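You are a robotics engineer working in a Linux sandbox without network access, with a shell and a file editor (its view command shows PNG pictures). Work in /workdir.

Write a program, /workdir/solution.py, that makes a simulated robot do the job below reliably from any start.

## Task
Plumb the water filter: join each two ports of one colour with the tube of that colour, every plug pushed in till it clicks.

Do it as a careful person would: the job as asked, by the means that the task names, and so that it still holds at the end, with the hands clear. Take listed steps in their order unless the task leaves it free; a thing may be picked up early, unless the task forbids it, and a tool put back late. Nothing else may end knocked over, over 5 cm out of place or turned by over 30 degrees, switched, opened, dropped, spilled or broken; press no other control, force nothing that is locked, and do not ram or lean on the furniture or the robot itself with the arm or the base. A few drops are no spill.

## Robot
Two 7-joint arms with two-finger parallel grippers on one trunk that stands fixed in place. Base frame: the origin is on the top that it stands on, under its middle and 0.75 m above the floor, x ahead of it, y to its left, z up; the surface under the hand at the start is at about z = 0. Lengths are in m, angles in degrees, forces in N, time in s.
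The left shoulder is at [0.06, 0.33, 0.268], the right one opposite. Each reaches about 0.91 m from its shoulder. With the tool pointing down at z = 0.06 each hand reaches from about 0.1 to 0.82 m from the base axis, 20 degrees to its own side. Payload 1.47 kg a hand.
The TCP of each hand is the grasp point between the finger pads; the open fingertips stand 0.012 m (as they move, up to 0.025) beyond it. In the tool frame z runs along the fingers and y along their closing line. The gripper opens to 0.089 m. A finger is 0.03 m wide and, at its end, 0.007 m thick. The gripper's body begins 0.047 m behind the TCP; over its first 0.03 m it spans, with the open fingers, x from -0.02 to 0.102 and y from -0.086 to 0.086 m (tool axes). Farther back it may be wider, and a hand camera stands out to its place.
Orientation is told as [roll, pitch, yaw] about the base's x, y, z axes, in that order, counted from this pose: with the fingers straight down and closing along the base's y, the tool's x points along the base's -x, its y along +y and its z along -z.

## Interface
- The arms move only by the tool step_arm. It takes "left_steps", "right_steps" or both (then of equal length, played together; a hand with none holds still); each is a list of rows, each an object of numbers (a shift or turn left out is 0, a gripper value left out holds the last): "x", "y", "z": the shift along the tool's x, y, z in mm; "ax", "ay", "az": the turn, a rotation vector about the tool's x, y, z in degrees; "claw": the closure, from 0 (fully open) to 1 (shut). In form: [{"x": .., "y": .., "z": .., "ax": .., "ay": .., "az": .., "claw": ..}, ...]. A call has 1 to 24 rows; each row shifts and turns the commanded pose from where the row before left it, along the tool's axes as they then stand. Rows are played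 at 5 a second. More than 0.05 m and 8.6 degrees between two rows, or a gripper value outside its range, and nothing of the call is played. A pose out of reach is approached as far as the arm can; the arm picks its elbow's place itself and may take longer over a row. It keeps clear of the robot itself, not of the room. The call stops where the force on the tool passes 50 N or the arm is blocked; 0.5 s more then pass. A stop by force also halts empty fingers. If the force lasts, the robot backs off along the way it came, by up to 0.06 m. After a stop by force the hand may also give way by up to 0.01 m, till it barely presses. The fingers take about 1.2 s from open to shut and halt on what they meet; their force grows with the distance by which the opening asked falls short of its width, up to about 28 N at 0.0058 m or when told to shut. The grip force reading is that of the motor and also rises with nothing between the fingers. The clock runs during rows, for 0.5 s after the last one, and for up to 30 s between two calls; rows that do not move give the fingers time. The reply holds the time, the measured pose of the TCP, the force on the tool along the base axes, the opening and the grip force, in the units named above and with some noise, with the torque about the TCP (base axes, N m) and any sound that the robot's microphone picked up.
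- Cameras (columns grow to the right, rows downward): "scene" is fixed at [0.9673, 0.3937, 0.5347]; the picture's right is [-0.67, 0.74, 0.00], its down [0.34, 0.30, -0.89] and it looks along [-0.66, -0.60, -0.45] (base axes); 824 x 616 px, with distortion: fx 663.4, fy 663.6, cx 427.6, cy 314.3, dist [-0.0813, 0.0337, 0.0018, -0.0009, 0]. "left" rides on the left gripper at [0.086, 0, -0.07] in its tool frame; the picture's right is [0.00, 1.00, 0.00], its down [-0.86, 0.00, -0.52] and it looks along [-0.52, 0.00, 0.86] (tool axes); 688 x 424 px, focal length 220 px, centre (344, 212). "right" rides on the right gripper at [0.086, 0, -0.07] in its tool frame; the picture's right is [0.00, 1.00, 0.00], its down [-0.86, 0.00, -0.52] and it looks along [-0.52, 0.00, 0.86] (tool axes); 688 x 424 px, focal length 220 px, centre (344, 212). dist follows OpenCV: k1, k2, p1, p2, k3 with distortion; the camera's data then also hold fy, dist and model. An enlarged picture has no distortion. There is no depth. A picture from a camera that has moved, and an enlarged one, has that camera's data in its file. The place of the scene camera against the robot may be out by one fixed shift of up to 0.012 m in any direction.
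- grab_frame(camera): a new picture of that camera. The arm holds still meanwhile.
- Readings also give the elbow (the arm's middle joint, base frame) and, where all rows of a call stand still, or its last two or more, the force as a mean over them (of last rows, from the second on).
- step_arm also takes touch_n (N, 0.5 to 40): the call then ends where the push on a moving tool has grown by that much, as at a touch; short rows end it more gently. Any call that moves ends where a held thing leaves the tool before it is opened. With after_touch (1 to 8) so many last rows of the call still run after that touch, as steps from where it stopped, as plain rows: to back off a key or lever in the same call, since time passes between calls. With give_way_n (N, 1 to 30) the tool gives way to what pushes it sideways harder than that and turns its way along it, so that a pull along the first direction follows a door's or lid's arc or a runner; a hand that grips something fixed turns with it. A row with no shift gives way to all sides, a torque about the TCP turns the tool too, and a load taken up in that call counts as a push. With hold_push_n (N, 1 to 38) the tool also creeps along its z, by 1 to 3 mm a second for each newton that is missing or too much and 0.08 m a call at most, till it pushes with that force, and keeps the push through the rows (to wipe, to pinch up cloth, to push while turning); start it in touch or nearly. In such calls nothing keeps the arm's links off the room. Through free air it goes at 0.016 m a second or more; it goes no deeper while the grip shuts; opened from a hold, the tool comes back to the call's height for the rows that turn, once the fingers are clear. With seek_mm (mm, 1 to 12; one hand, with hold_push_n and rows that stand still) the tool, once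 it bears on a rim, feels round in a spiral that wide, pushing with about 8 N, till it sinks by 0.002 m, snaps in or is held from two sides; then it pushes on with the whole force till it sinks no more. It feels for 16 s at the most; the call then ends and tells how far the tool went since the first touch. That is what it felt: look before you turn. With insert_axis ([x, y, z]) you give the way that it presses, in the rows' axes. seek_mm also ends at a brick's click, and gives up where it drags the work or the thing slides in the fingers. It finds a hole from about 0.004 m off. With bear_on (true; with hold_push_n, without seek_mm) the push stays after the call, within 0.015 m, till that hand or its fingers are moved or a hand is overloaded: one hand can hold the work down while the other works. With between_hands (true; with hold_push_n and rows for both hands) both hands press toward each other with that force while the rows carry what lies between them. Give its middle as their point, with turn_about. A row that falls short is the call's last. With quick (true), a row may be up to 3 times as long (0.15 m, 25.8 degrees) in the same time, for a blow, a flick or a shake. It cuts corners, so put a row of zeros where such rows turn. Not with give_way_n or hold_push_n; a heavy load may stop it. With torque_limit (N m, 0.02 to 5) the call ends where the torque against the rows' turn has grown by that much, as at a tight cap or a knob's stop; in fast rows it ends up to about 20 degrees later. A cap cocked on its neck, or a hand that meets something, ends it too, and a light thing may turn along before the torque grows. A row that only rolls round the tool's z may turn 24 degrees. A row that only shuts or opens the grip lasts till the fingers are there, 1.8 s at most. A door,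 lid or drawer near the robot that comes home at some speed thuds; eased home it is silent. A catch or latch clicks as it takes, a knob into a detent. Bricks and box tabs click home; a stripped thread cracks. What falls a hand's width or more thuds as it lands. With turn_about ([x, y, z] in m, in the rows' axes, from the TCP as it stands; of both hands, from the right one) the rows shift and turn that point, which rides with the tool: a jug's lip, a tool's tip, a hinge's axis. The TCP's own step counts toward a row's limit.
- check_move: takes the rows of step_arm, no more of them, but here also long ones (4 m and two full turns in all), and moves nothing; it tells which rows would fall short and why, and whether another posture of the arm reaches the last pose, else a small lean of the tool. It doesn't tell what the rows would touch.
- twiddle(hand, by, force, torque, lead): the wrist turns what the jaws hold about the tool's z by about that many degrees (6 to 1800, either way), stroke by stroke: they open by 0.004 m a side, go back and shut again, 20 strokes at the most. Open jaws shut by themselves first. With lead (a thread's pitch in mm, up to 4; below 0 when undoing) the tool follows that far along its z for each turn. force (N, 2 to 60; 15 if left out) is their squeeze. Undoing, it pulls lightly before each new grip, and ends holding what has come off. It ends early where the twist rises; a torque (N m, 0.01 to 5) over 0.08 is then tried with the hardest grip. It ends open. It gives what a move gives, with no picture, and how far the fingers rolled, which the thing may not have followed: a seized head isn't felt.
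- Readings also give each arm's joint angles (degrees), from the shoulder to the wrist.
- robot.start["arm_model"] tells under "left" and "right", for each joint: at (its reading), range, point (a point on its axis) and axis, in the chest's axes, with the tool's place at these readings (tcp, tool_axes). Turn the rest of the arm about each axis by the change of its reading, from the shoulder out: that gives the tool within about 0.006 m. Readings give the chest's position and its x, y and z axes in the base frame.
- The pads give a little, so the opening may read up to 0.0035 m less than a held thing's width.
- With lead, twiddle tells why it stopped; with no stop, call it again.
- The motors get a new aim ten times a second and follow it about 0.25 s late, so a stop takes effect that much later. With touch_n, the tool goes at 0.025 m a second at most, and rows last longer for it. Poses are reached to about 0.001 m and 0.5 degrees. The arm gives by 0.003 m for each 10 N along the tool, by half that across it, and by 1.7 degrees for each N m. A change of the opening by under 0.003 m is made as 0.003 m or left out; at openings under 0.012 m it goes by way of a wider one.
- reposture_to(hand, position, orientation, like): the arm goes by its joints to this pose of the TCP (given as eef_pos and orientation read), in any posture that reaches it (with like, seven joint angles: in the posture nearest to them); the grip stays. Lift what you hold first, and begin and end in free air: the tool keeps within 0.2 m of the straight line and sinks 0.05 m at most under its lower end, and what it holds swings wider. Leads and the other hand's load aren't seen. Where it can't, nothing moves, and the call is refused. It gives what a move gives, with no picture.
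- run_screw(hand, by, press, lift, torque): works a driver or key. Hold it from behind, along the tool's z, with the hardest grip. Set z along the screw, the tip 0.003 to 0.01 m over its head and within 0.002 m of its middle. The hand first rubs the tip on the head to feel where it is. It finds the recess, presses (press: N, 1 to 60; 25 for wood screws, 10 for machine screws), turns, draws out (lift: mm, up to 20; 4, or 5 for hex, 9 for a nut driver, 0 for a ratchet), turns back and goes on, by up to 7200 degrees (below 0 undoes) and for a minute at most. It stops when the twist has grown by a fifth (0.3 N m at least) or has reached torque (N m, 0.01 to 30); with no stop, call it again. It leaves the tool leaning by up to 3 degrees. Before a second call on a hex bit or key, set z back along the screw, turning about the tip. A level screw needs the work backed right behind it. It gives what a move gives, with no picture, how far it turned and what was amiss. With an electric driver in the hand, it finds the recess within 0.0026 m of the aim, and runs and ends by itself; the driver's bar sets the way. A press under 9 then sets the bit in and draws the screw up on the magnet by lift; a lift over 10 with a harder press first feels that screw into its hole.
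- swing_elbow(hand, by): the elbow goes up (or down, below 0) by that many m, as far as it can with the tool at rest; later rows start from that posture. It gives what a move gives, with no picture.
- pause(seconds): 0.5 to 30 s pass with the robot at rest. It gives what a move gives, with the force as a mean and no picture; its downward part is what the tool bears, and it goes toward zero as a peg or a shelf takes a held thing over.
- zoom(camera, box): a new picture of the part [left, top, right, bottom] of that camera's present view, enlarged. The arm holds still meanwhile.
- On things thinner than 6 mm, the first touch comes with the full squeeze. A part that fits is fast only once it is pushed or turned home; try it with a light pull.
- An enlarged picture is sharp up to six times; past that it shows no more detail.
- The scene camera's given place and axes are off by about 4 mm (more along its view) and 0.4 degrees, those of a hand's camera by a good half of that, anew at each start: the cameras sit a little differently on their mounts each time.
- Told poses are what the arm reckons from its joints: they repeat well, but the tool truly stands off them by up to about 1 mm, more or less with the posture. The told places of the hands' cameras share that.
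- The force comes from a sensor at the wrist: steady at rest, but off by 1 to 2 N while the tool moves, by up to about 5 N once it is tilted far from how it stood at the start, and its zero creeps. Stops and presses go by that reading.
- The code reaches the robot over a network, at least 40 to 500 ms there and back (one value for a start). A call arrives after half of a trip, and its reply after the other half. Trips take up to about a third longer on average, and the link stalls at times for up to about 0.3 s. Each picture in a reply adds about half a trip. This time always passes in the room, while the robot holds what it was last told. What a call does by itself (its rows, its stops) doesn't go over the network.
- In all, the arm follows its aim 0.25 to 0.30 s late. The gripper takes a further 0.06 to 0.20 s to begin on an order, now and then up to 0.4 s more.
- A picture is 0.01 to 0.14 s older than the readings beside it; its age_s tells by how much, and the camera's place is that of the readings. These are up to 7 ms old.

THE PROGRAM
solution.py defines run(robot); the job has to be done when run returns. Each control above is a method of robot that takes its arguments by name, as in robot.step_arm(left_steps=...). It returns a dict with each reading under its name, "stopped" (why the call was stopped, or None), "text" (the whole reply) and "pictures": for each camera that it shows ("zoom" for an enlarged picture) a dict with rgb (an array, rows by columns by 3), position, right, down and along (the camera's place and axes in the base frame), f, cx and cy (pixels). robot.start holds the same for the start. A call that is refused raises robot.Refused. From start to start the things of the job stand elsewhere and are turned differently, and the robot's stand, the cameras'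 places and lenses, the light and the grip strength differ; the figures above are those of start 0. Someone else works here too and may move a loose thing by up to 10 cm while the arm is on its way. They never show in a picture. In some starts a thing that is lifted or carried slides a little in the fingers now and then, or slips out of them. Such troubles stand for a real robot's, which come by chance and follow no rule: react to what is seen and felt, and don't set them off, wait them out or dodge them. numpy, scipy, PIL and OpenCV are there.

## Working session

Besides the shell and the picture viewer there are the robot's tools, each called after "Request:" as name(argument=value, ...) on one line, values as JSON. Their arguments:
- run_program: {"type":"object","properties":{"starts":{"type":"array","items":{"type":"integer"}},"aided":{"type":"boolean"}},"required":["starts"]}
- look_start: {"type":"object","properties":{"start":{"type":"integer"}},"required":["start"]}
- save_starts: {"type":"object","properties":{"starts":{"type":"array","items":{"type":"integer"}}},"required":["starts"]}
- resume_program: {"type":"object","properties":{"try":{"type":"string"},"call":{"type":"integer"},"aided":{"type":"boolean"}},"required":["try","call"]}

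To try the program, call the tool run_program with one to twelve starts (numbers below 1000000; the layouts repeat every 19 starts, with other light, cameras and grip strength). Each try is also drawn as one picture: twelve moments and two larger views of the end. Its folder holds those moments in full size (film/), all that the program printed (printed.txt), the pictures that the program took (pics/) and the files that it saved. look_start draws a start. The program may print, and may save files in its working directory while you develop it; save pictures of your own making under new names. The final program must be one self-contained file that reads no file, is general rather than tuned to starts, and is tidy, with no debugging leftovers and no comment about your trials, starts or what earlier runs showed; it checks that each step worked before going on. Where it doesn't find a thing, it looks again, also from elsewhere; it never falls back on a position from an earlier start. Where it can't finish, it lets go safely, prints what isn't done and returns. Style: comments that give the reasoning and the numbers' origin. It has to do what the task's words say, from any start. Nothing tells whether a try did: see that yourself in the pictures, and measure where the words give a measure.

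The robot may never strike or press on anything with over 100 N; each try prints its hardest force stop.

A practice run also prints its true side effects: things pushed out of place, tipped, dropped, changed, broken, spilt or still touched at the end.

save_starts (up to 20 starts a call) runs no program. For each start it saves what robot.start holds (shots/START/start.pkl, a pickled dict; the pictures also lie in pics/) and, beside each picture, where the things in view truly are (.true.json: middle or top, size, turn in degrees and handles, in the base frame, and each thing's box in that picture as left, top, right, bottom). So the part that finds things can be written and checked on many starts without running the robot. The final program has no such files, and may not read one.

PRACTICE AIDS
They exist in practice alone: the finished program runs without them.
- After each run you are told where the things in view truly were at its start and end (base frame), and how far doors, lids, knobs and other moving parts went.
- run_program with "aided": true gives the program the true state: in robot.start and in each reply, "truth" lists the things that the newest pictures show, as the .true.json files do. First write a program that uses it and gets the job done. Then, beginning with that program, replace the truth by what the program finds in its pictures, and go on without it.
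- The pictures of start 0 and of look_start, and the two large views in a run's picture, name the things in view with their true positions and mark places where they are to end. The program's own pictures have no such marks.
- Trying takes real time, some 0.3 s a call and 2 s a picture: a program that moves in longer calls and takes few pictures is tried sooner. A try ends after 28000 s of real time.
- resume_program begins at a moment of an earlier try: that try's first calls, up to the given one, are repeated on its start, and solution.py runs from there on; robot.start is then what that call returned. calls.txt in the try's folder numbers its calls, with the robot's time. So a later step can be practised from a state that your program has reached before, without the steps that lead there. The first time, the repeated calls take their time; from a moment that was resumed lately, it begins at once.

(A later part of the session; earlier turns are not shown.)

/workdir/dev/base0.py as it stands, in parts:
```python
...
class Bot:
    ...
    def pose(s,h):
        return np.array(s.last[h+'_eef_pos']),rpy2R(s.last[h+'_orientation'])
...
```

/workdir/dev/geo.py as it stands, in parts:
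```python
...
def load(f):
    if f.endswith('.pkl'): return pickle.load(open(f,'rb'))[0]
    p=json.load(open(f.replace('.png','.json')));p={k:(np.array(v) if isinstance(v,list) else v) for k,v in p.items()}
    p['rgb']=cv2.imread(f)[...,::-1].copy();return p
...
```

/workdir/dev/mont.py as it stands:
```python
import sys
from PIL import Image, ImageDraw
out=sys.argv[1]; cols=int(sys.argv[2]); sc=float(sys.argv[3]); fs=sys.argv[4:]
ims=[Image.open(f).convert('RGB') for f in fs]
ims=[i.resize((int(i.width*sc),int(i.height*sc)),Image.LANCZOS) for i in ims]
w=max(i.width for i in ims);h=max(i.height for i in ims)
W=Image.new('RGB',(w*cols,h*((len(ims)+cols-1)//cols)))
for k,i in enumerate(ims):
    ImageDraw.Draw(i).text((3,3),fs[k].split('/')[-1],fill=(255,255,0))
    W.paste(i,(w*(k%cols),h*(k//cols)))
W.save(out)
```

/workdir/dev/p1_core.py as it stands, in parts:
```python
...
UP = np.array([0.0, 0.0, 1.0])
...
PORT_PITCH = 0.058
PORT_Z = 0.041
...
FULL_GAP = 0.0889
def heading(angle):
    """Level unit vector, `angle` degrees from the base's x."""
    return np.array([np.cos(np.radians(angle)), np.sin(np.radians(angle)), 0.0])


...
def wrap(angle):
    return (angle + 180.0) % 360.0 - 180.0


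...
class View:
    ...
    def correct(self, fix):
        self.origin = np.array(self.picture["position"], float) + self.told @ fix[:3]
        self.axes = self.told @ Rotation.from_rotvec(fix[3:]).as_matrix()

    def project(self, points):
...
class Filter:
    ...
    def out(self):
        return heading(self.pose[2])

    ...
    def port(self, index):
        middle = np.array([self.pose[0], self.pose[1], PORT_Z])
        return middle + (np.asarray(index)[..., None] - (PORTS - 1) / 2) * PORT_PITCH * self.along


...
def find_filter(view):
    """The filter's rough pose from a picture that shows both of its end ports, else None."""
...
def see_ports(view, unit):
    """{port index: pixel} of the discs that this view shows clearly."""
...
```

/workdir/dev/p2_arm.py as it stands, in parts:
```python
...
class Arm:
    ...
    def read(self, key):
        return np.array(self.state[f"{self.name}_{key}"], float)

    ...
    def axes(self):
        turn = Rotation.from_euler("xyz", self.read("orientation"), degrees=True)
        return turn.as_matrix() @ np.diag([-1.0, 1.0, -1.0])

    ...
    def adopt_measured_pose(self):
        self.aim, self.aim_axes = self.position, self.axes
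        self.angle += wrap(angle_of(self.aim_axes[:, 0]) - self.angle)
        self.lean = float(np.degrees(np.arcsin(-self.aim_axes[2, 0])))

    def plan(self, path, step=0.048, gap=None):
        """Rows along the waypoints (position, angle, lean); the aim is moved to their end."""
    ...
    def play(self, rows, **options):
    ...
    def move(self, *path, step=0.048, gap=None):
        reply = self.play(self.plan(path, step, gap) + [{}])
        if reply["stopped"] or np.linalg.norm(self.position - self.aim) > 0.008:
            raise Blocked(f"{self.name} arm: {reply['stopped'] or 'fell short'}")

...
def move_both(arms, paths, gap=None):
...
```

```bash
cd /workdir/dev; cat > t2.py <<'EOF'
exec(open('p1_core.py').read())
import pickle,time,glob,sys
np.set_printoptions(precision=2,suppress=True,linewidth=200)
for d in sorted(glob.glob('../runs/008_start*')):
    st=d.split('start')[-1]
    s=pickle.load(open(f'../shots/{st}/start.pkl','rb'))
    f0=find_filter(View(s['pictures']['scene']))
    for hand in ('right','left'):
        fs=sorted(glob.glob(f'{d}/*_{hand}_cal*.pkl'))
        vs=[View(pickle.load(open(x,'rb'))['pic']) for x in fs]
        f=find_filter(vs[0])
        print(st,hand,'found',f is not None and (f.pose-f0.pose)*[1000,1000,1])
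        if f is None: f=Filter(*f0.pose)
        obs=[(v,see_ports(v,f)) for v in vs]
        print('  ',[list(o) for v,o in obs])
        obs=[(v,np.array(list(o)),np.array(list(o.values()))) for v,o in obs if o]
        if len(obs)<3: continue
        def res(p,free=True):
            u=Filter(*p[:3]);out=[]
            for v,i,px in obs:
                v.correct(p[3:9])
                P=u.port(i)+UP*p[9]+(i[:,None]-5.5)*p[10]*u.along
                depth=(P-v.origin)@v.axes[:,2]
                out.append(((v.project(P)-px)/v.focal*depth[:,None]).ravel()*1000)
            return np.concatenate(out+[p[3:6]/.003*.3,p[6:9]/.005*.3])
        r=least_squares(res,[*f.pose,0,0,0,0,0,0,0,0],x_scale=[.001,.001,.1]+[.001]*8)
        p=r.x
        print('   pose',p[:3]*[1000,1000,1],'fix',p[3:6]*1000,np.degrees(p[6:9]),'z',round((PORT_Z+p[9])*1000,2),'pitch',round((PORT_PITCH+p[10])*1000,3),'rms',r.fun[:-6].std().round(3),np.abs(r.fun[:-6]).max().round(2))
        k=0;o=[]
        for v,i,px in obs:
            o.append(r.fun[k:k+2*len(i)].reshape(-1,2).mean(0));k+=2*len(i)
        print('   per view',np.array(o).ravel())
EOF
python3 t2.py
```

```text
0 right found [ 1.71 -0.4   0.28]
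   [[0, 1, 2, 3, 4, 5, 6, 7, 8, 9, 10, 11], [1, 2, 3, 4, 5, 6, 7, 8], [0, 2, 3, 4, 5, 6], [0, 2, 3, 4, 6, 7], [2, 3, 4], [1, 2, 3, 4]]
   pose [ 315.06 -183.52    2.24] fix [-0.36 -2.48  4.7 ] [ 0.07 -0.06  0.07] z 40.2 pitch 57.987 rms 0.155 0.48
   per view [-0.05  0.09  0.07 -0.04  0.05 -0.33  0.    0.01  0.04  0.17 -0.11  0.13]
0 left found [4.57 2.34 0.43]
   [[0, 1, 2, 3, 4, 5, 6, 7, 8, 9, 10, 11]]
12 right found [ 0.31 -2.76  0.68]
   [[0, 1, 2, 3, 4, 5, 6, 7, 8, 9, 10, 11], [1, 2, 3, 4, 5, 7, 8], [0, 2, 3, 4, 5, 6], [0, 2, 3, 4, 6, 7, 8], [2, 3, 4], [1, 2, 3, 4]]
   pose [306.25  53.25  -1.87] fix [-0.39 -0.51  4.36] [0.02 0.02 0.28] z 40.55 pitch 57.979 rms 0.2 0.65
   per view [-0.06  0.1   0.02  0.    0.06 -0.16  0.17 -0.17  0.07 -0.05 -0.31  0.28]
12 left found [-4.19 -7.24 -0.04]
   [[0, 1, 2, 3, 4, 5, 6, 7, 8, 9, 10, 11], [3, 4, 5, 6, 7, 8, 9, 10], [5, 6, 7, 8, 9, 11], [4, 5, 7, 8, 9, 11], [7, 8, 9], [7, 8, 9, 10]]
   pose [301.81  50.94  -2.54] fix [ 1.34 -1.66 -1.8 ] [ 0.01 -0.17  0.23] z 40.36 pitch 58.058 rms 0.245 0.96
   per view [-0.03  0.03 -0.03  0.01 -0.05 -0.15  0.07 -0.02  0.11  0.06  0.04  0.09]
4 right found [-2.52  8.16 -0.16]
   [[0, 1, 2, 3, 4, 5, 6, 7, 8, 9, 10, 11], [1, 2, 3, 4, 5, 6, 7, 8], [0, 2, 3, 4, 5, 6], [0, 2, 3, 4, 6, 7, 8], [2, 3, 4], [1, 2, 3, 4]]
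   pose [281.5   85.96   0.07] fix [-0.81 -1.7   0.69] [-0.08 -0.05  0.07] z 39.51 pitch 57.972 rms 0.125 0.37
   per view [ 0.11  0.02 -0.08 -0.05 -0.15 -0.08 -0.05  0.11  0.02  0.16  0.11 -0.15]
4 left found [-10.98   8.13  -0.73]
   [[0, 1, 2, 3, 4, 5, 6, 7, 8, 9, 10, 11], [3, 4, 6, 7, 8, 9, 10], [5, 6, 7, 8, 9, 10, 11], [3, 4, 5, 7, 8, 9, 11], [7, 8, 9], [7, 8, 9, 10]]
   pose [277.22  86.92  -0.48] fix [-0.87 -2.05 -0.15] [-0.02 -0.07  0.05] z 41.24 pitch 57.985 rms 0.099 0.24
   per view [-0.05  0.05  0.03 -0.14  0.07 -0.1  -0.01  0.12 -0.02  0.15  0.01 -0.04]
8 right found [ 5.89 10.04 -0.27]
   [[0, 1, 2, 3, 4, 5, 6, 7, 8, 9, 10, 11], [1, 2, 3, 4, 5, 6, 7, 8], [0, 2, 3, 4, 5], [0, 2, 3, 5, 6, 7], [2, 3], [1, 2, 3]]
   pose [316.96  71.72  -0.67] fix [-1.67 -2.66  5.1 ] [ 0.02  0.13 -0.18] z 40.13 pitch 58.015 rms 0.153 0.43
   per view [ 0.03  0.09 -0.01 -0.15  0.03  0.04  0.04 -0.05 -0.02  0.06 -0.2   0.01]
8 left found [ 4.8   7.79 -0.73]
   [[0, 1, 2, 3, 4, 5, 6, 7, 8, 9, 10, 11], [3, 4, 6, 7, 8, 9, 10], [5, 6, 7, 8, 9, 10, 11], [3, 4, 5, 7, 8, 9, 11], [7, 8, 9], [7, 8, 9, 10]]
   pose [313.66  72.45  -1.15] fix [-0.04  1.51 -1.95] [ 0.17 -0.08 -0.07] z 42.42 pitch 58.028 rms 0.126 0.39
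   per view [ 0.04 -0.07 -0.01  0.25 -0.04 -0.01 -0.   -0.11  0.01 -0.05 -0.04  0.04]
```

```bash
cd /workdir/runs/008_start4/pics; python3 /workdir/dev/mont.py /tmp/a.png 3 0.8 $(ls *.png | grep -v ^000 | head -15)
```

```text
(no output)
```

View /tmp/a.png

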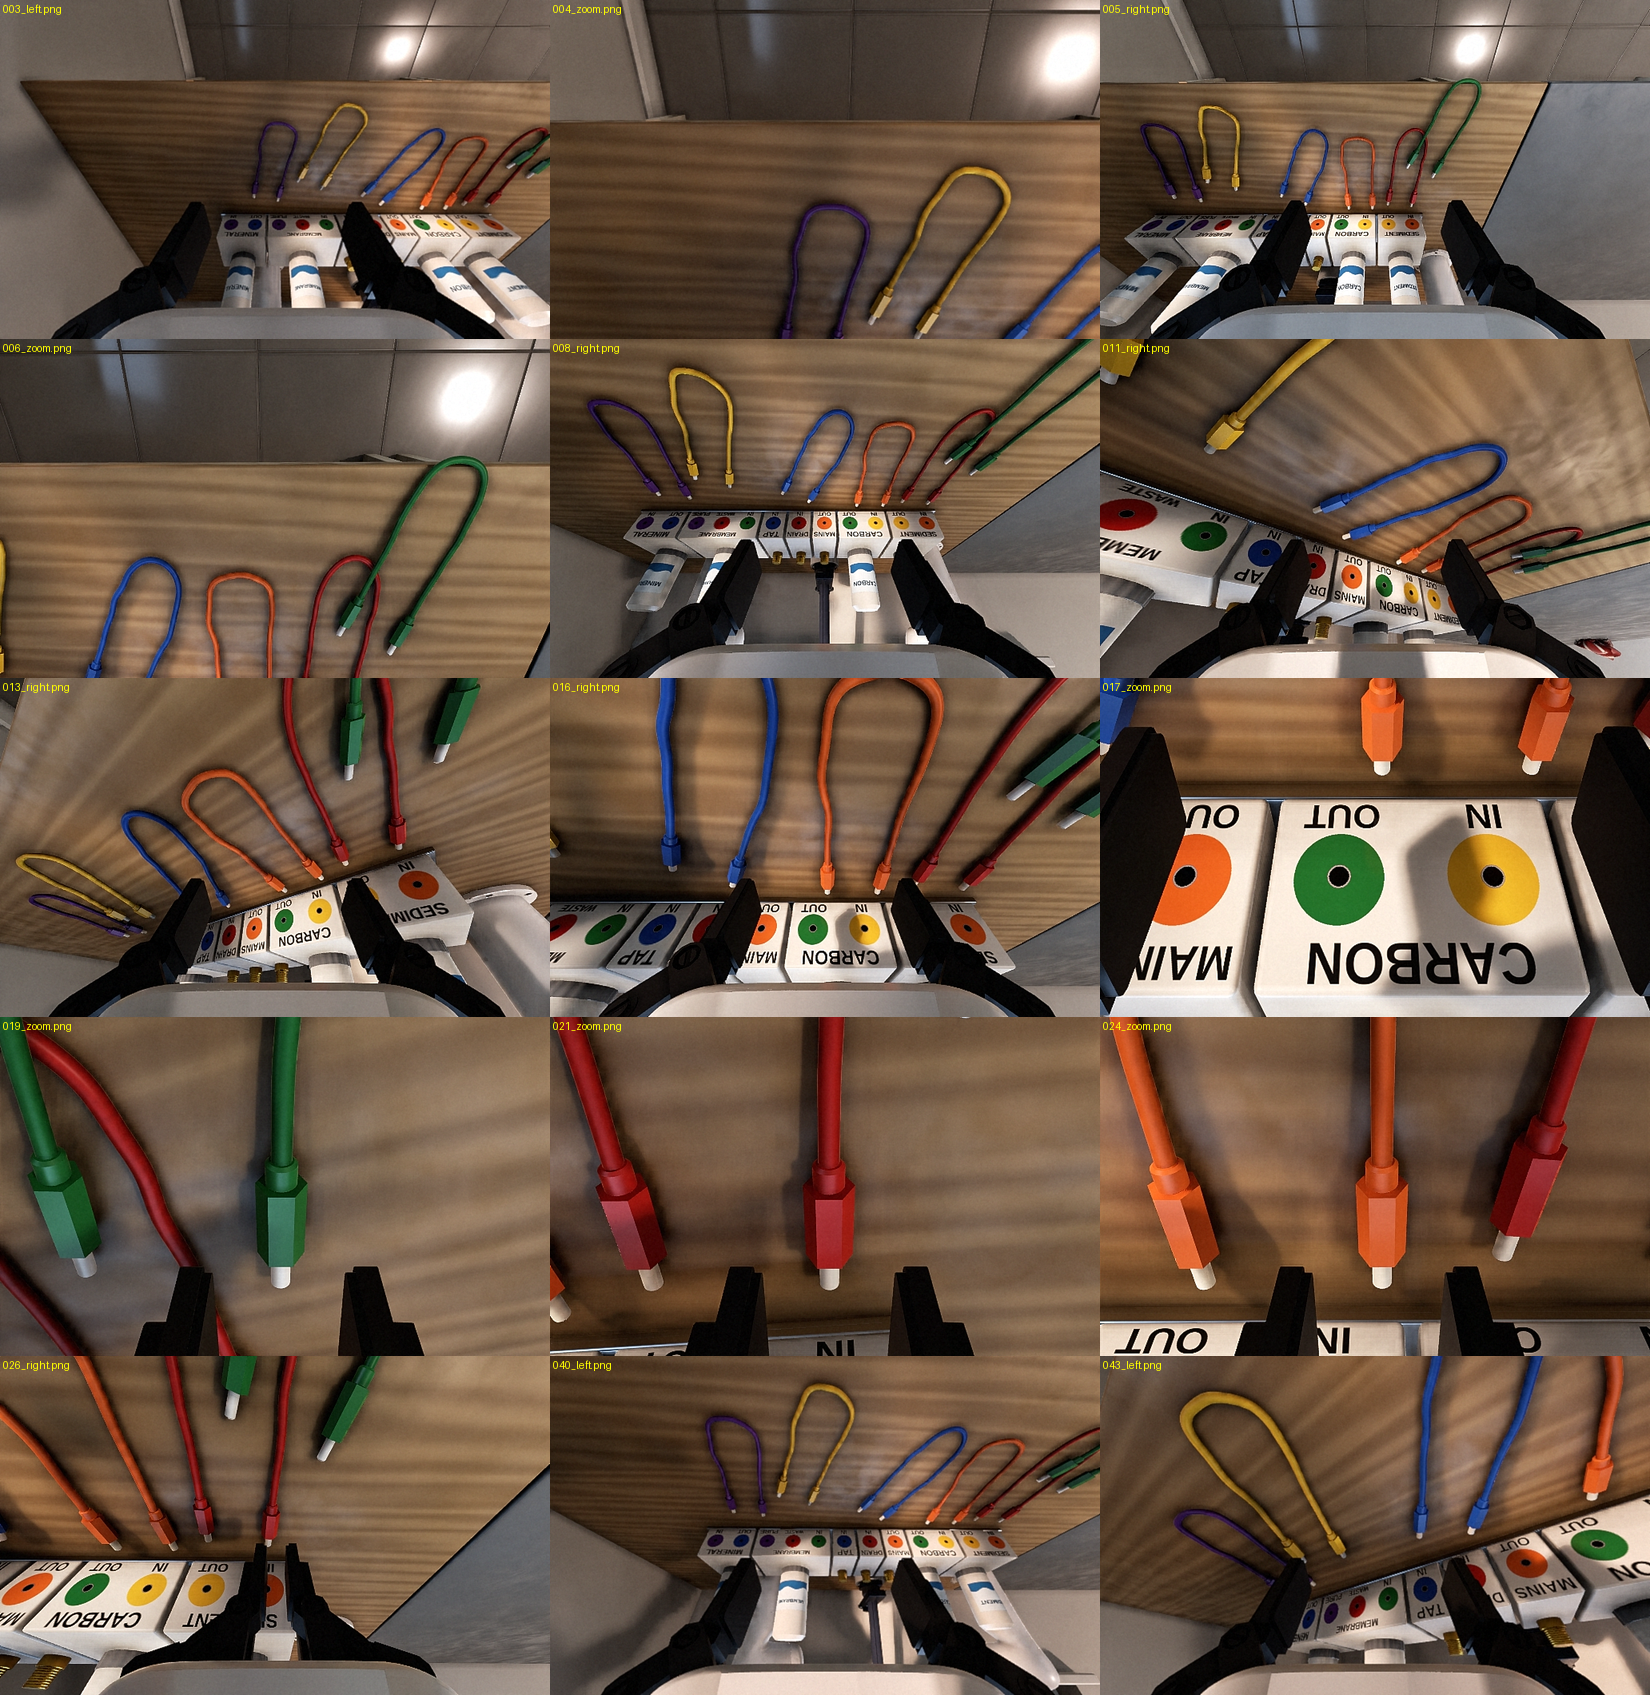

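```bash
cd /workdir/dev; cat > t3.py <<'EOF'
exec(open('p1_core.py').read())
import pickle,glob,json
import matplotlib; matplotlib.use('Agg'); import matplotlib.pyplot as plt
EOF
python3 t3.py; python3 -c "import sklearn" ; python3 -c "import torch"; python3 -c "import skimage"; python3 -c "import numba"; which gcc; cd ..; python3 dev/mont.py /tmp/a.png 4 0.62 $(for i in $(seq 0 18); do echo shots/$i/pics/000_left.png; done) shots/14/pics/000_right.png shots/12/pics/000_right.png shots/8/pics/000_right.png shots/13/pics/000_right.png shots/16/pics/000_right.png
```

```text
Traceback (most recent call last):
  File "/workdir/dev/t3.py", line 3, in <module>
    import matplotlib; matplotlib.use('Agg'); import matplotlib.pyplot as plt
    ^^^^^^^^^^^^^^^^^
ModuleNotFoundError: No module named 'matplotlib'
Traceback (most recent call last):
  File "<string>", line 1, in <module>
    import sklearn
ModuleNotFoundError: No module named 'sklearn'
Traceback (most recent call last):
  File "<string>", line 1, in <module>
    import torch
ModuleNotFoundError: No module named 'torch'
Traceback (most recent call last):
  File "<string>", line 1, in <module>
    import skimage
ModuleNotFoundError: No module named 'skimage'
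Traceback (most recent call last):
  File "<string>", line 1, in <module>
    import numba
ModuleNotFoundError: No module named 'numba'
which: no gcc in (/usr/local/sbin:/usr/local/bin:/usr/sbin:/usr/bin:/sbin:/bin)
```

View /tmp/a.png

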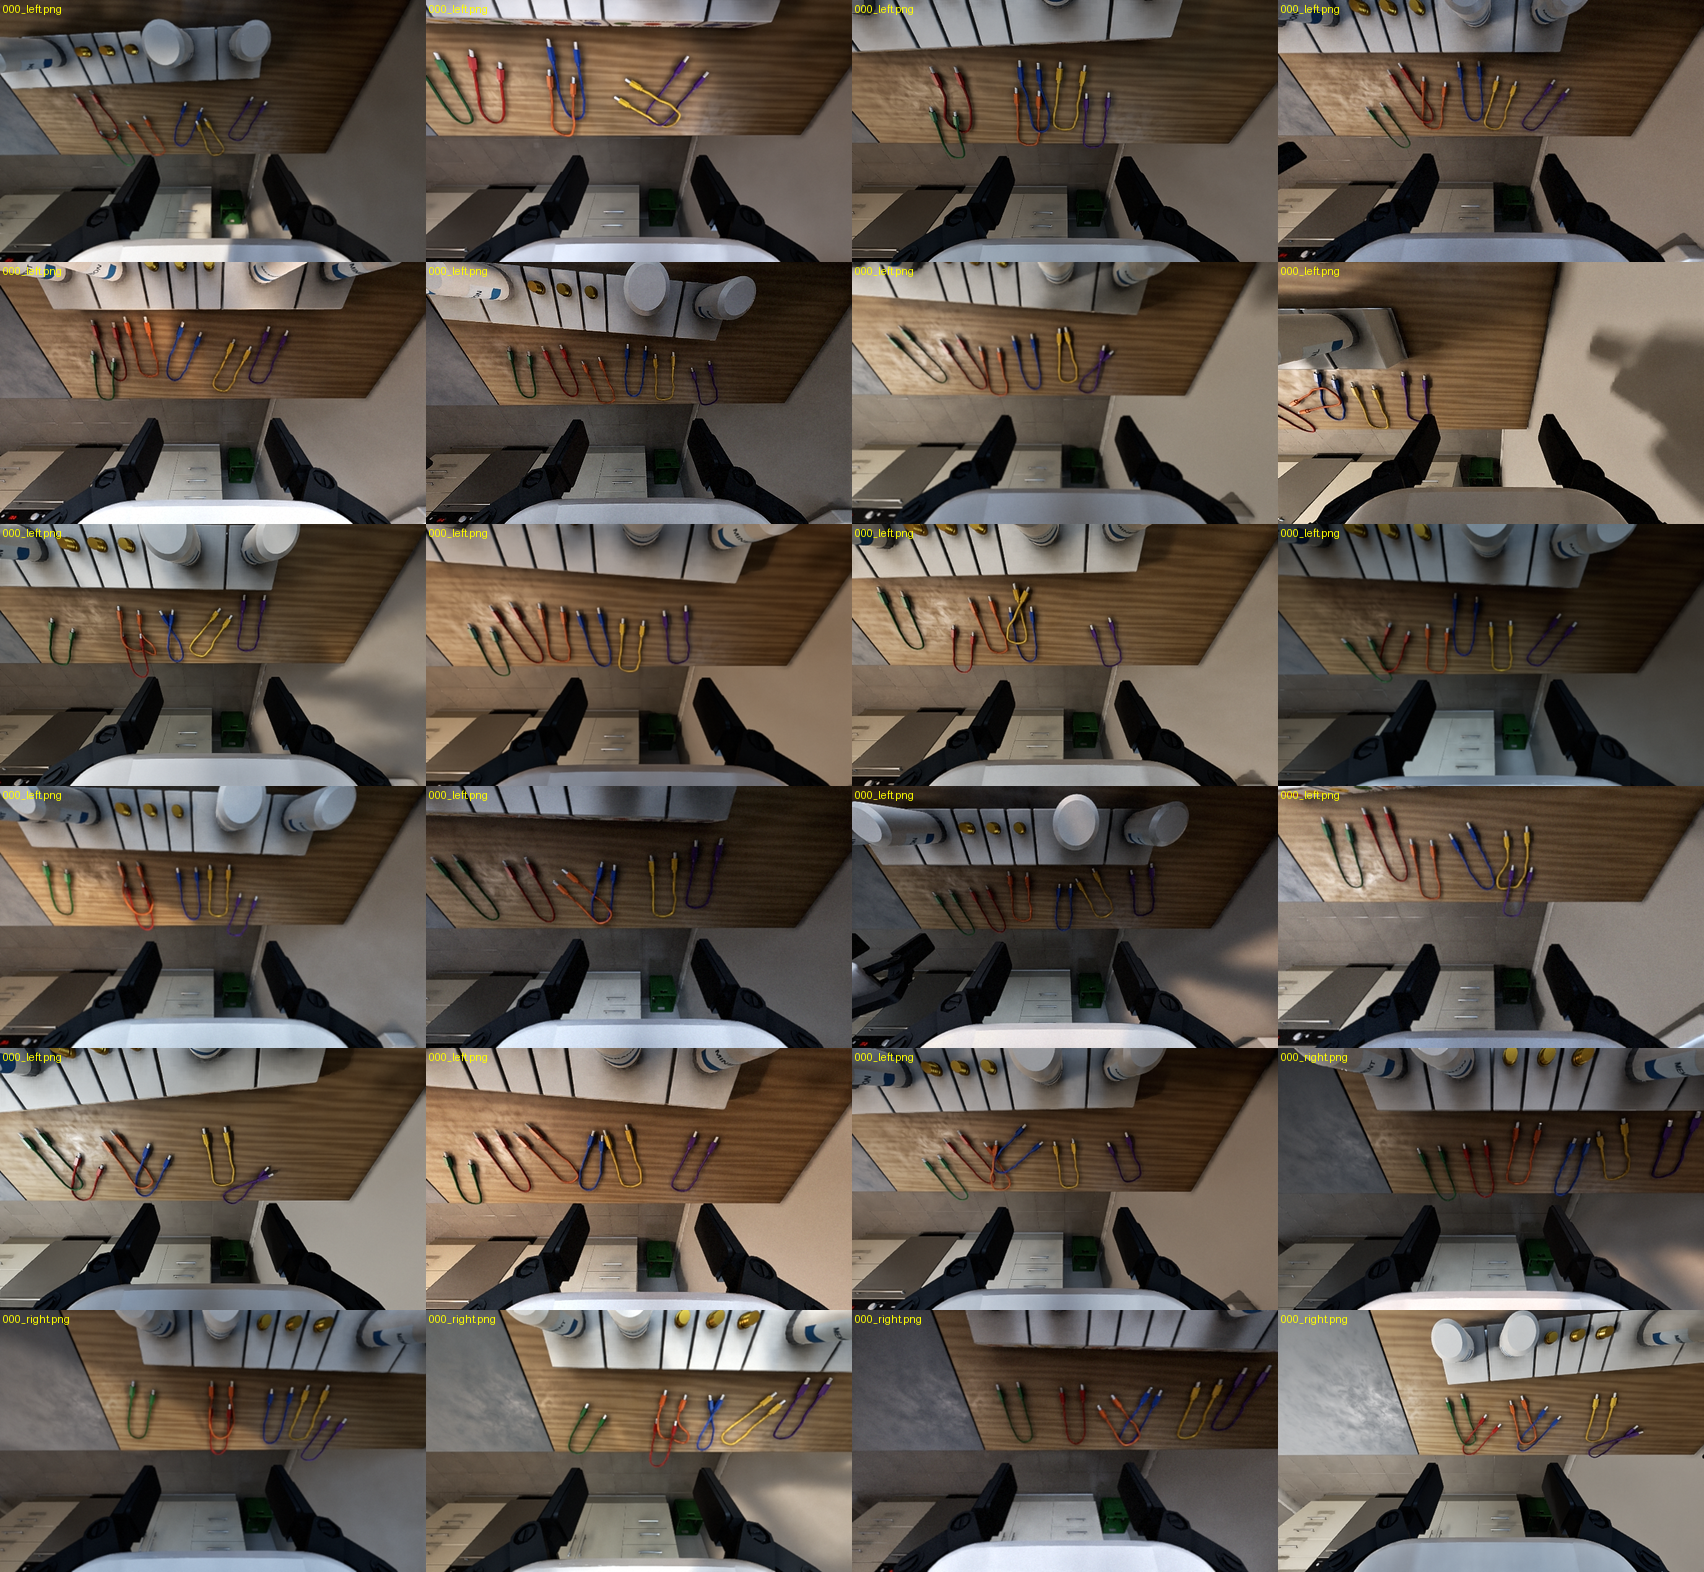

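```bash
cd /workdir/dev; cat > d2.py <<'EOF'

import pickle
N=[0]
def keep(v,arm,tag):
    pickle.dump(dict(pic=v.picture,state={k:x for k,x in arm.state.items() if k not in('pictures','arm_model')},truth=arm.robot.start['truth'],hand=arm.name),open(f'd{N[0]:03d}_{arm.name}_{tag}.pkl','wb'));N[0]+=1
def run(robot):
    np.set_printoptions(precision=2,suppress=True)
    state=dict(robot.start)
    L,R=arms=[Arm(robot,n,state) for n in('left','right')]
    truth=robot.start['truth']
    unit=find_filter(View(robot.start['pictures']['scene']))
    unit.pose[0]+=0.006
    def at(d,s,z): 
        p=unit.port(5.5)+unit.out*d+unit.along*s;p[2]=z;return p
    A=unit.pose[2]
    look=lambda a:(at(0.12,a.side*0.25,0.29),A,-10)
    park=lambda a:(np.array([0.36,a.side*0.48,0.33]),0,0)
    move_both(arms,[[look(a)] for a in arms])
    for a in arms:
        keep(a.look(),a,'over');keep(a.look([145,5,543,250]),a,'over2')
    for a,o in((R,L),(L,R)):
        s=a.side
        y0=np.clip(s*0.12,s*0.33-0.3-unit.pose[1],s*0.33+0.3-unit.pose[1])
        move_both([a,o],[[(at(0.20,y0,0.20),A,22)],[park(o)]])
        keep(a.look(),a,'cal')
        for d,y,z,an,le in[(0.13,-0.08,0.10,-35,15),(0.13,0.08,0.10,35,15),(0.09,0.0,0.075,0,10)]:
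            a.move((at(d,y0+s*y,z),A+s*an,le));keep(a.look(),a,'cal')
        plugs=[t for t in truth if 'plug' in t['name'] and (t['centre'][1]-unit.pose[1]*0.3)*s>0]
        for t in plugs[:6]:
            an=wrap(2*(t['yaw']-90))/2
            if abs(an)>70: continue
            c=np.array(t['centre']);c[2]=0.075
            try: a.move((c+heading(an)*0.012,an,10),gap=0.03)
            except Blocked as e: print(e);a.adopt_measured_pose();continue
            keep(a.look([229,130,459,272]),a,'close')
        a.move((a.aim+UP*0.05,A,10),gap=FULL_GAP)
        a.move((at(0.12,y0,0.3),A,0))
    a,o=(R,L) if unit.pose[1]>0 else (L,R);s=a.side
    move_both([a,o],[[(at(0.05,s*0.319,0.3),A,10)],[(at(0.0,-s*0.1,0.3),A,0)]],gap=0.013)
    r=robot.check_move(**{a.name+'_steps':[dict(x=500.,y=0.,z=100.),dict(x=-500.,z=-100.)]});print(r)
    r=robot.check_move(**{a.name+'_steps':[dict(x=50.,y=0.,z=100.),dict(az=200.),dict(az=-400.)]});print(r)
    r=robot.check_move(**{a.name+'_steps':[dict(x=50.,y=0.,z=100.)]});print(r)
    P=at(0.05,s*0.319,0.055)
    a.move((P,A,10))
    H=at(-0.02,0.04 if s>0 else -0.07,0.145)
    o.move((H+UP*0.15,A,0),(H,A,0))
    r=o.play(o.plan([(H-UP*0.05,A,0)],step=0.005),touch_n=3);print('top',o.position*1000,state['clock'])
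    r=o.play([{}]*8,hold_push_n=30,bear_on=True);print(o.position*1000,o.read('ft_force'),state['clock'],[l for l in r['text'].split('\n') if not l.startswith(('left_','right_','chest'))])
    r=a.play(a.plan([(P-unit.out*0.06,A,10)],step=0.005),touch_n=3)
    p0=a.position
    for k in range(6):
        a.play(a.plan([(a.aim-unit.out*0.003,A,10)])+[{},{}])
        print(a.name,k,round((p0-a.position)@unit.out*1000,1),a.read('mean force'),o.read('ft_force'))
    a.move((P+UP*0.03,A,10),gap=FULL_GAP)
    o.adopt_measured_pose()
    try:o.move((H+UP*0.1,A,0))
    except Blocked as e:print(e)
    print('after',(o.position-o.aim)*1000)
EOF
cat p1_core.py p2_arm.py d2.py > ../solution.py
```

```text
(no output)
```

Request:
run_program(starts=[0,1,2,6,7,10,11,13,14,16,17,18], aided=true)

```text
start 0: the program ran to its end; ended at 74 s after 60 calls; force stops 0; side effects: none; picture: runs/009_start0/film.png
truly, at the start (base frame, m): green tube middle [0.634, -0.363, 0.003]; green plug middle [0.533, -0.409, 0.007], turned 99.0 degrees; green plug middle [0.524, -0.35, 0.007], turned 99.0 degrees; red tube middle [0.48, -0.38, 0.01]; red plug middle [0.383, -0.431, 0.007], turned 102.0 degrees; red plug middle [0.371, -0.372, 0.007], turned 102.0 degrees; orange tube middle [0.577, -0.219, 0.005]; orange plug middle [0.466, -0.215, 0.007], turned -75.0 degrees; orange plug middle [0.485, -0.284, 0.007], turned -71.0 degrees; blue tube middle [0.522, -0.081, 0.004]; blue plug middle [0.412, -0.067, 0.007], turned 66.0 degrees; blue plug middle [0.436, -0.011, 0.007], turned 67.0 degrees; yellow tube middle [0.579, 0.036, 0.004]; yellow plug middle [0.474, 0.014, 0.008], turned -63.0 degrees; yellow plug middle [0.488, -0.02, 0.009], turned -74.0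 degrees; purple tube middle [0.5, 0.149, 0.004]
truly, at the end (base frame, m): green tube middle [0.634, -0.363, 0.003]; green plug middle [0.533, -0.409, 0.007], turned 99.0 degrees; green plug middle [0.524, -0.35, 0.007], turned 99.0 degrees; red tube middle [0.48, -0.38, 0.01]; red plug middle [0.383, -0.431, 0.007], turned 102.0 degrees; red plug middle [0.371, -0.372, 0.007], turned 102.0 degrees; orange tube middle [0.577, -0.219, 0.005]; orange plug middle [0.466, -0.215, 0.007], turned -75.0 degrees; orange plug middle [0.485, -0.284, 0.007], turned -71.0 degrees; blue tube middle [0.522, -0.081, 0.004]; blue plug middle [0.412, -0.067, 0.007], turned 66.0 degrees; blue plug middle [0.436, -0.011, 0.007], turned 67.0 degrees; yellow tube middle [0.579, 0.036, 0.004]; yellow plug middle [0.474, 0.014, 0.008], turned -63.0 degrees; yellow plug middle [0.488, -0.02, 0.009], turned -74.0 degrees; purple tube middle [0.5, 0.149, 0.004]
0.393, 0.018], [0.527, -0.344, 0.016], [0.398, -0.366, 0.007], [0.41, -0.425, 0.007]], 'top_z': 0.019}, {'name': 'red plug', 'centre': [0.383, -0.431, 0.007], 'size': [0.015, 0.013, 0.043], 'yaw': 102.0, 'tilt': 90, 'foot_top_z': [0.0, 0.013]}, {'name': 'red plug', 'centre': [0.371, -0.372, 0.007], 'size': [0.015, 0.013, 0.043], 'yaw': 102.0, 'tilt': 90, 'foot_top_z': [0.0, 0.013]}, {'name': 'orange tube', 'centre': [0.577, -0.219, 0.005], 'corners': [[0.635, -0.232, 0.003], [0.62, -0.176, 0.003], [0.493, -0.208, 0.006], [0.511, -0.275, 0.006]], 'top_z': 0.007}, {'name': 'orange plug', 'centre': [0.466, -0.215, 0.007], 'size': [0.015, 0.013, 0.043], 'yaw': -75.0, 'tilt': 92, 'foot_top_z': [0.0, 0.015]}, {'name': 'orange plug', 'centre': [0.485, -0.284, 0.007], 'size': [0.015, 0.013, 0.043], 'yaw': -71.0, 'tilt': 92, 'foot_top_z':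 [0.0, 0.015]}, {'name': 'blue tube', 'centre': [0.522, -0.081, 0.004], 'corners': [[0.587, -0.088, 0.003], [0.461, -0.022, 0.006], [0.437, -0.078, 0.007], [0.572, -0.122, 0.003]], 'top_z': 0.007}, {'name': 'blue plug', 'centre': [0.412, -0.067, 0.007], 'size': [0.015, 0.013, 0.043], 'yaw': 66.0, 'tilt': 90, 'foot_top_z': [0.0, 0.013]}, {'name': 'blue plug', 'centre': [0.436, -0.011, 0.007], 'size': [0.015, 0.013, 0.043], 'yaw': 67.0, 'tilt': 90, 'foot_top_z': [0.0, 0.013]}, {'name': 'yellow tube', 'centre': [0.579, 0.036, 0.004], 'corners': [[0.641, 0.036, 0.003], [0.617, 0.082, 0.003], [0.499, 0.026, 0.006], [0.514, -0.013, 0.006]], 'top_z': 0.006}, {'name': 'yellow plug', 'centre': [0.474, 0.014, 0.008], 'size': [0.015, 0.013, 0.043], 'yaw': -63.0, 'tilt': 93, 'foot_top_z': [0.0, 0.015]}, {'name': 'yellow plug', 'centre': [0.488, -0.02, 0.009], 'size': [0.015, 0.013, 0.043], 'yaw': -74.0, 'tilt': 97, 'foot_top_z': [0.0, 0.019]}, {'name': 'purple tube', 'centre': [0.5, 0.149, 0.004], 'corners': [[0.561, 0.149, 0.003], [0.437, 0.207, 0.007], [0.42, 0.153, 0.007], [0.54, 0.102, 0.003]], 'top_z': 0.007}], 'pictures': {}}
top [ 292.1 -141.9  105.1] 58.2
[ 292.4 -139.9  105.1] [-10.4  -3.4  30.5] 60.9 ['clock: 60.9', "right joints allow a turn about the tool's z of: [190.0, -210.0]"]
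left 0 0.2 [ 5.39  0.28 -2.39] [-9.9 -3.2 29.9]
left 1 0.5 [11.43  0.71 -5.87] [-10.3  -2.9  29.5]
left 2 0.9 [18.97  2.84 -9.35] [-10.4  -3.   29.9]
left 3 1.1 [ 24.27   4.95 -11.53] [-10.1  -3.   29.7]
left 4 3.5 [23.72  3.52 -8.14] [-11.3  -1.6  28.4]
left 5 4.7 [27.15  4.82 -8.36] [-12.5  -1.7  30.3]
right arm: fell short
after [ -0.22  -2.03 -11.6 ]

start 1: the program ran to its end; ended at 87 s after 60 calls; force stops 0; side effects: none; picture: runs/009_start1/film.png
truly, at the start (base frame, m): green tube middle [0.472, -0.36, 0.004]; green plug middle [0.362, -0.374, 0.007], turned 81.0 degrees; green plug middle [0.371, -0.314, 0.007], turned 81.0 degrees; red tube middle [0.473, -0.252, 0.004]; red plug middle [0.365, -0.233, 0.007], turned 64.0 degrees; red plug middle [0.391, -0.179, 0.007], turned 64.0 degrees; orange tube middle [0.52, -0.061, 0.006]; orange plug middle [0.409, -0.061, 0.007], turned 76.0 degrees; orange plug middle [0.427, -0.006, 0.007], turned 76.0 degrees; blue tube middle [0.455, -0.018, 0.004]; blue plug middle [0.347, -0.039, 0.007], turned 85.0 degrees; blue plug middle [0.352, 0.021, 0.007], turned 85.0 degrees; yellow tube middle [0.502, 0.224, 0.009]; yellow plug middle [0.47, 0.118, 0.008], turned 150.0 degrees; yellow plug middle [0.423, 0.15, 0.007], turned 150.0 degrees; purple tube middle [0.484, 0.242, 0.006]
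truly, at the end (base frame, m): green tube middle [0.472, -0.36, 0.004]; green plug middle [0.362, -0.374, 0.007], turned 81.0 degrees; green plug middle [0.371, -0.314, 0.007], turned 81.0 degrees; red tube middle [0.473, -0.252, 0.004]; red plug middle [0.365, -0.233, 0.007], turned 64.0 degrees; red plug middle [0.391, -0.179, 0.007], turned 64.0 degrees; orange tube middle [0.52, -0.061, 0.006]; orange plug middle [0.409, -0.061, 0.007], turned 76.0 degrees; orange plug middle [0.427, -0.006, 0.007], turned 76.0 degrees; blue tube middle [0.455, -0.018, 0.004]; blue plug middle [0.347, -0.039, 0.007], turned 85.0 degrees; blue plug middle [0.352, 0.021, 0.007], turned 85.0 degrees; yellow tube middle [0.502, 0.224, 0.009]; yellow plug middle [0.47, 0.118, 0.008], turned 150.0 degrees; yellow plug middle [0.423, 0.15, 0.007], turned 150.0 degrees; purple tube middle [0.484, 0.242, 0.006]
[[0.537, -0.264, 0.003], [0.416, -0.191, 0.007], [0.389, -0.245, 0.007], [0.522, -0.296, 0.003]], 'top_z': 0.007}, {'name': 'red plug', 'centre': [0.365, -0.233, 0.007], 'size': [0.015, 0.013, 0.043], 'yaw': 64.0, 'tilt': 90, 'foot_top_z': [0.0, 0.013]}, {'name': 'red plug', 'centre': [0.391, -0.179, 0.007], 'size': [0.015, 0.013, 0.043], 'yaw': 64.0, 'tilt': 90, 'foot_top_z': [0.0, 0.013]}, {'name': 'orange tube', 'centre': [0.52, -0.061, 0.006], 'corners': [[0.583, -0.056, 0.008], [0.454, -0.013, 0.009], [0.435, -0.068, 0.007], [0.562, -0.103, 0.003]], 'top_z': 0.009}, {'name': 'orange plug', 'centre': [0.409, -0.061, 0.007], 'size': [0.015, 0.013, 0.043], 'yaw': 76.0, 'tilt': 90, 'foot_top_z': [0.0, 0.014]}, {'name': 'orange plug', 'centre': [0.427, -0.006, 0.007], 'size': [0.015, 0.013, 0.043], 'yaw': 76.0, 'tilt': 87, 'foot_top_z': [-0.001, 0.015]}, {'name': 'blue tube', 'centre':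 [0.455, -0.018, 0.004], 'corners': [[0.52, -0.005, 0.003], [0.379, 0.019, 0.007], [0.374, -0.041, 0.007], [0.516, -0.041, 0.003]], 'top_z': 0.007}, {'name': 'blue plug', 'centre': [0.347, -0.039, 0.007], 'size': [0.015, 0.013, 0.043], 'yaw': 85.0, 'tilt': 90, 'foot_top_z': [0.0, 0.013]}, {'name': 'blue plug', 'centre': [0.352, 0.021, 0.007], 'size': [0.015, 0.013, 0.043], 'yaw': 85.0, 'tilt': 90, 'foot_top_z': [0.0, 0.013]}, {'name': 'yellow tube', 'centre': [0.502, 0.224, 0.009], 'corners': [[0.554, 0.252, 0.003], [0.507, 0.284, 0.011], [0.437, 0.174, 0.009], [0.484, 0.141, 0.01]], 'top_z': 0.012}, {'name': 'yellow plug', 'centre': [0.47, 0.118, 0.008], 'size': [0.015, 0.013, 0.043], 'yaw': 150.0, 'tilt': 85, 'foot_top_z': [-0.002, 0.017]}, {'name': 'yellow plug', 'centre': [0.423, 0.15, 0.007], 'size': [0.015, 0.013, 0.043], 'yaw': 150.0, 'tilt': 86, 'foot_top_z': [-0.001, 0.016]}, {'name': 'purple tube', 'centre': [0.484, 0.242, 0.006], 'corners': [[0.545, 0.23, 0.011], [0.436, 0.312, 0.007], [0.401, 0.257, 0.007], [0.514, 0.19, 0.003]], 'top_z': 0.011}], 'pictures': {}}
top [262.2 -23.7 104.9] 70.0
[263.2 -28.7 103.9] [-6.7  4.9 30.9] 73.0 ['clock: 73.0', "left joints allow a turn about the tool's z of: [280.0, -110.0]"]
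right 0 0.2 [ 5.45 -2.13 -1.11] [-6.6  5.  30.8]
right 1 0.5 [10.83 -2.55 -3.81] [-6.6  5.1 30.7]
right 2 0.7 [17.23 -4.   -7.89] [-6.7  5.  30.7]
right 3 0.9 [ 21.42  -3.52 -11.08] [-6.8  4.9 30.9]
right 4 2.0 [ 25.43  -4.8  -12.88] [-7.4  5.1 31.1]
right 5 5.4 [ 24.79  -4.63 -10.29] [-10.    4.5  29.6]
left arm: fell short
after [  1.6    6.04 -13.1 ]

start 2: the program ran to its end; ended at 75 s after 62 calls; force stops 1, the hardest at 50 N; side effects: none; picture: runs/009_start2/film.png
truly, at the start (base frame, m): green tube middle [0.586, -0.145, 0.004]; green plug middle [0.475, -0.154, 0.007], turned 79.0 degrees; green plug middle [0.489, -0.091, 0.007], turned 77.0 degrees; red tube middle [0.474, -0.078, 0.005]; red plug middle [0.371, -0.095, 0.007], turned 91.0 degrees; red plug middle [0.37, -0.035, 0.007], turned 91.0 degrees; orange tube middle [0.53, 0.119, 0.004]; orange plug middle [0.422, 0.103, 0.007], turned 83.0 degrees; orange plug middle [0.429, 0.163, 0.007], turned 83.0 degrees; blue tube middle [0.465, 0.156, 0.006]; blue plug middle [0.357, 0.124, 0.007], turned 86.0 degrees; blue plug middle [0.362, 0.17, 0.007], turned 90.0 degrees; yellow tube middle [0.468, 0.239, 0.004]; yellow plug middle [0.36, 0.222, 0.007], turned 83.0 degrees; yellow plug middle [0.367, 0.282, 0.007], turned 83.0 degrees; purple tube middle [0.54, 0.33, 0.004]
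truly, at the end (base frame, m): green tube middle [0.586, -0.145, 0.004]; green plug middle [0.475, -0.154, 0.007], turned 79.0 degrees; green plug middle [0.489, -0.091, 0.007], turned 77.0 degrees; red tube middle [0.474, -0.078, 0.005]; red plug middle [0.371, -0.095, 0.007], turned 91.0 degrees; red plug middle [0.37, -0.035, 0.007], turned 91.0 degrees; orange tube middle [0.53, 0.119, 0.004]; orange plug middle [0.422, 0.103, 0.007], turned 83.0 degrees; orange plug middle [0.429, 0.163, 0.007], turned 83.0 degrees; blue tube middle [0.465, 0.156, 0.006]; blue plug middle [0.357, 0.124, 0.007], turned 86.0 degrees; blue plug middle [0.362, 0.17, 0.007], turned 90.0 degrees; yellow tube middle [0.468, 0.239, 0.004]; yellow plug middle [0.36, 0.222, 0.007], turned 83.0 degrees; yellow plug middle [0.367, 0.282, 0.007], turned 83.0 degrees; purple tube middle [0.54, 0.33, 0.004]
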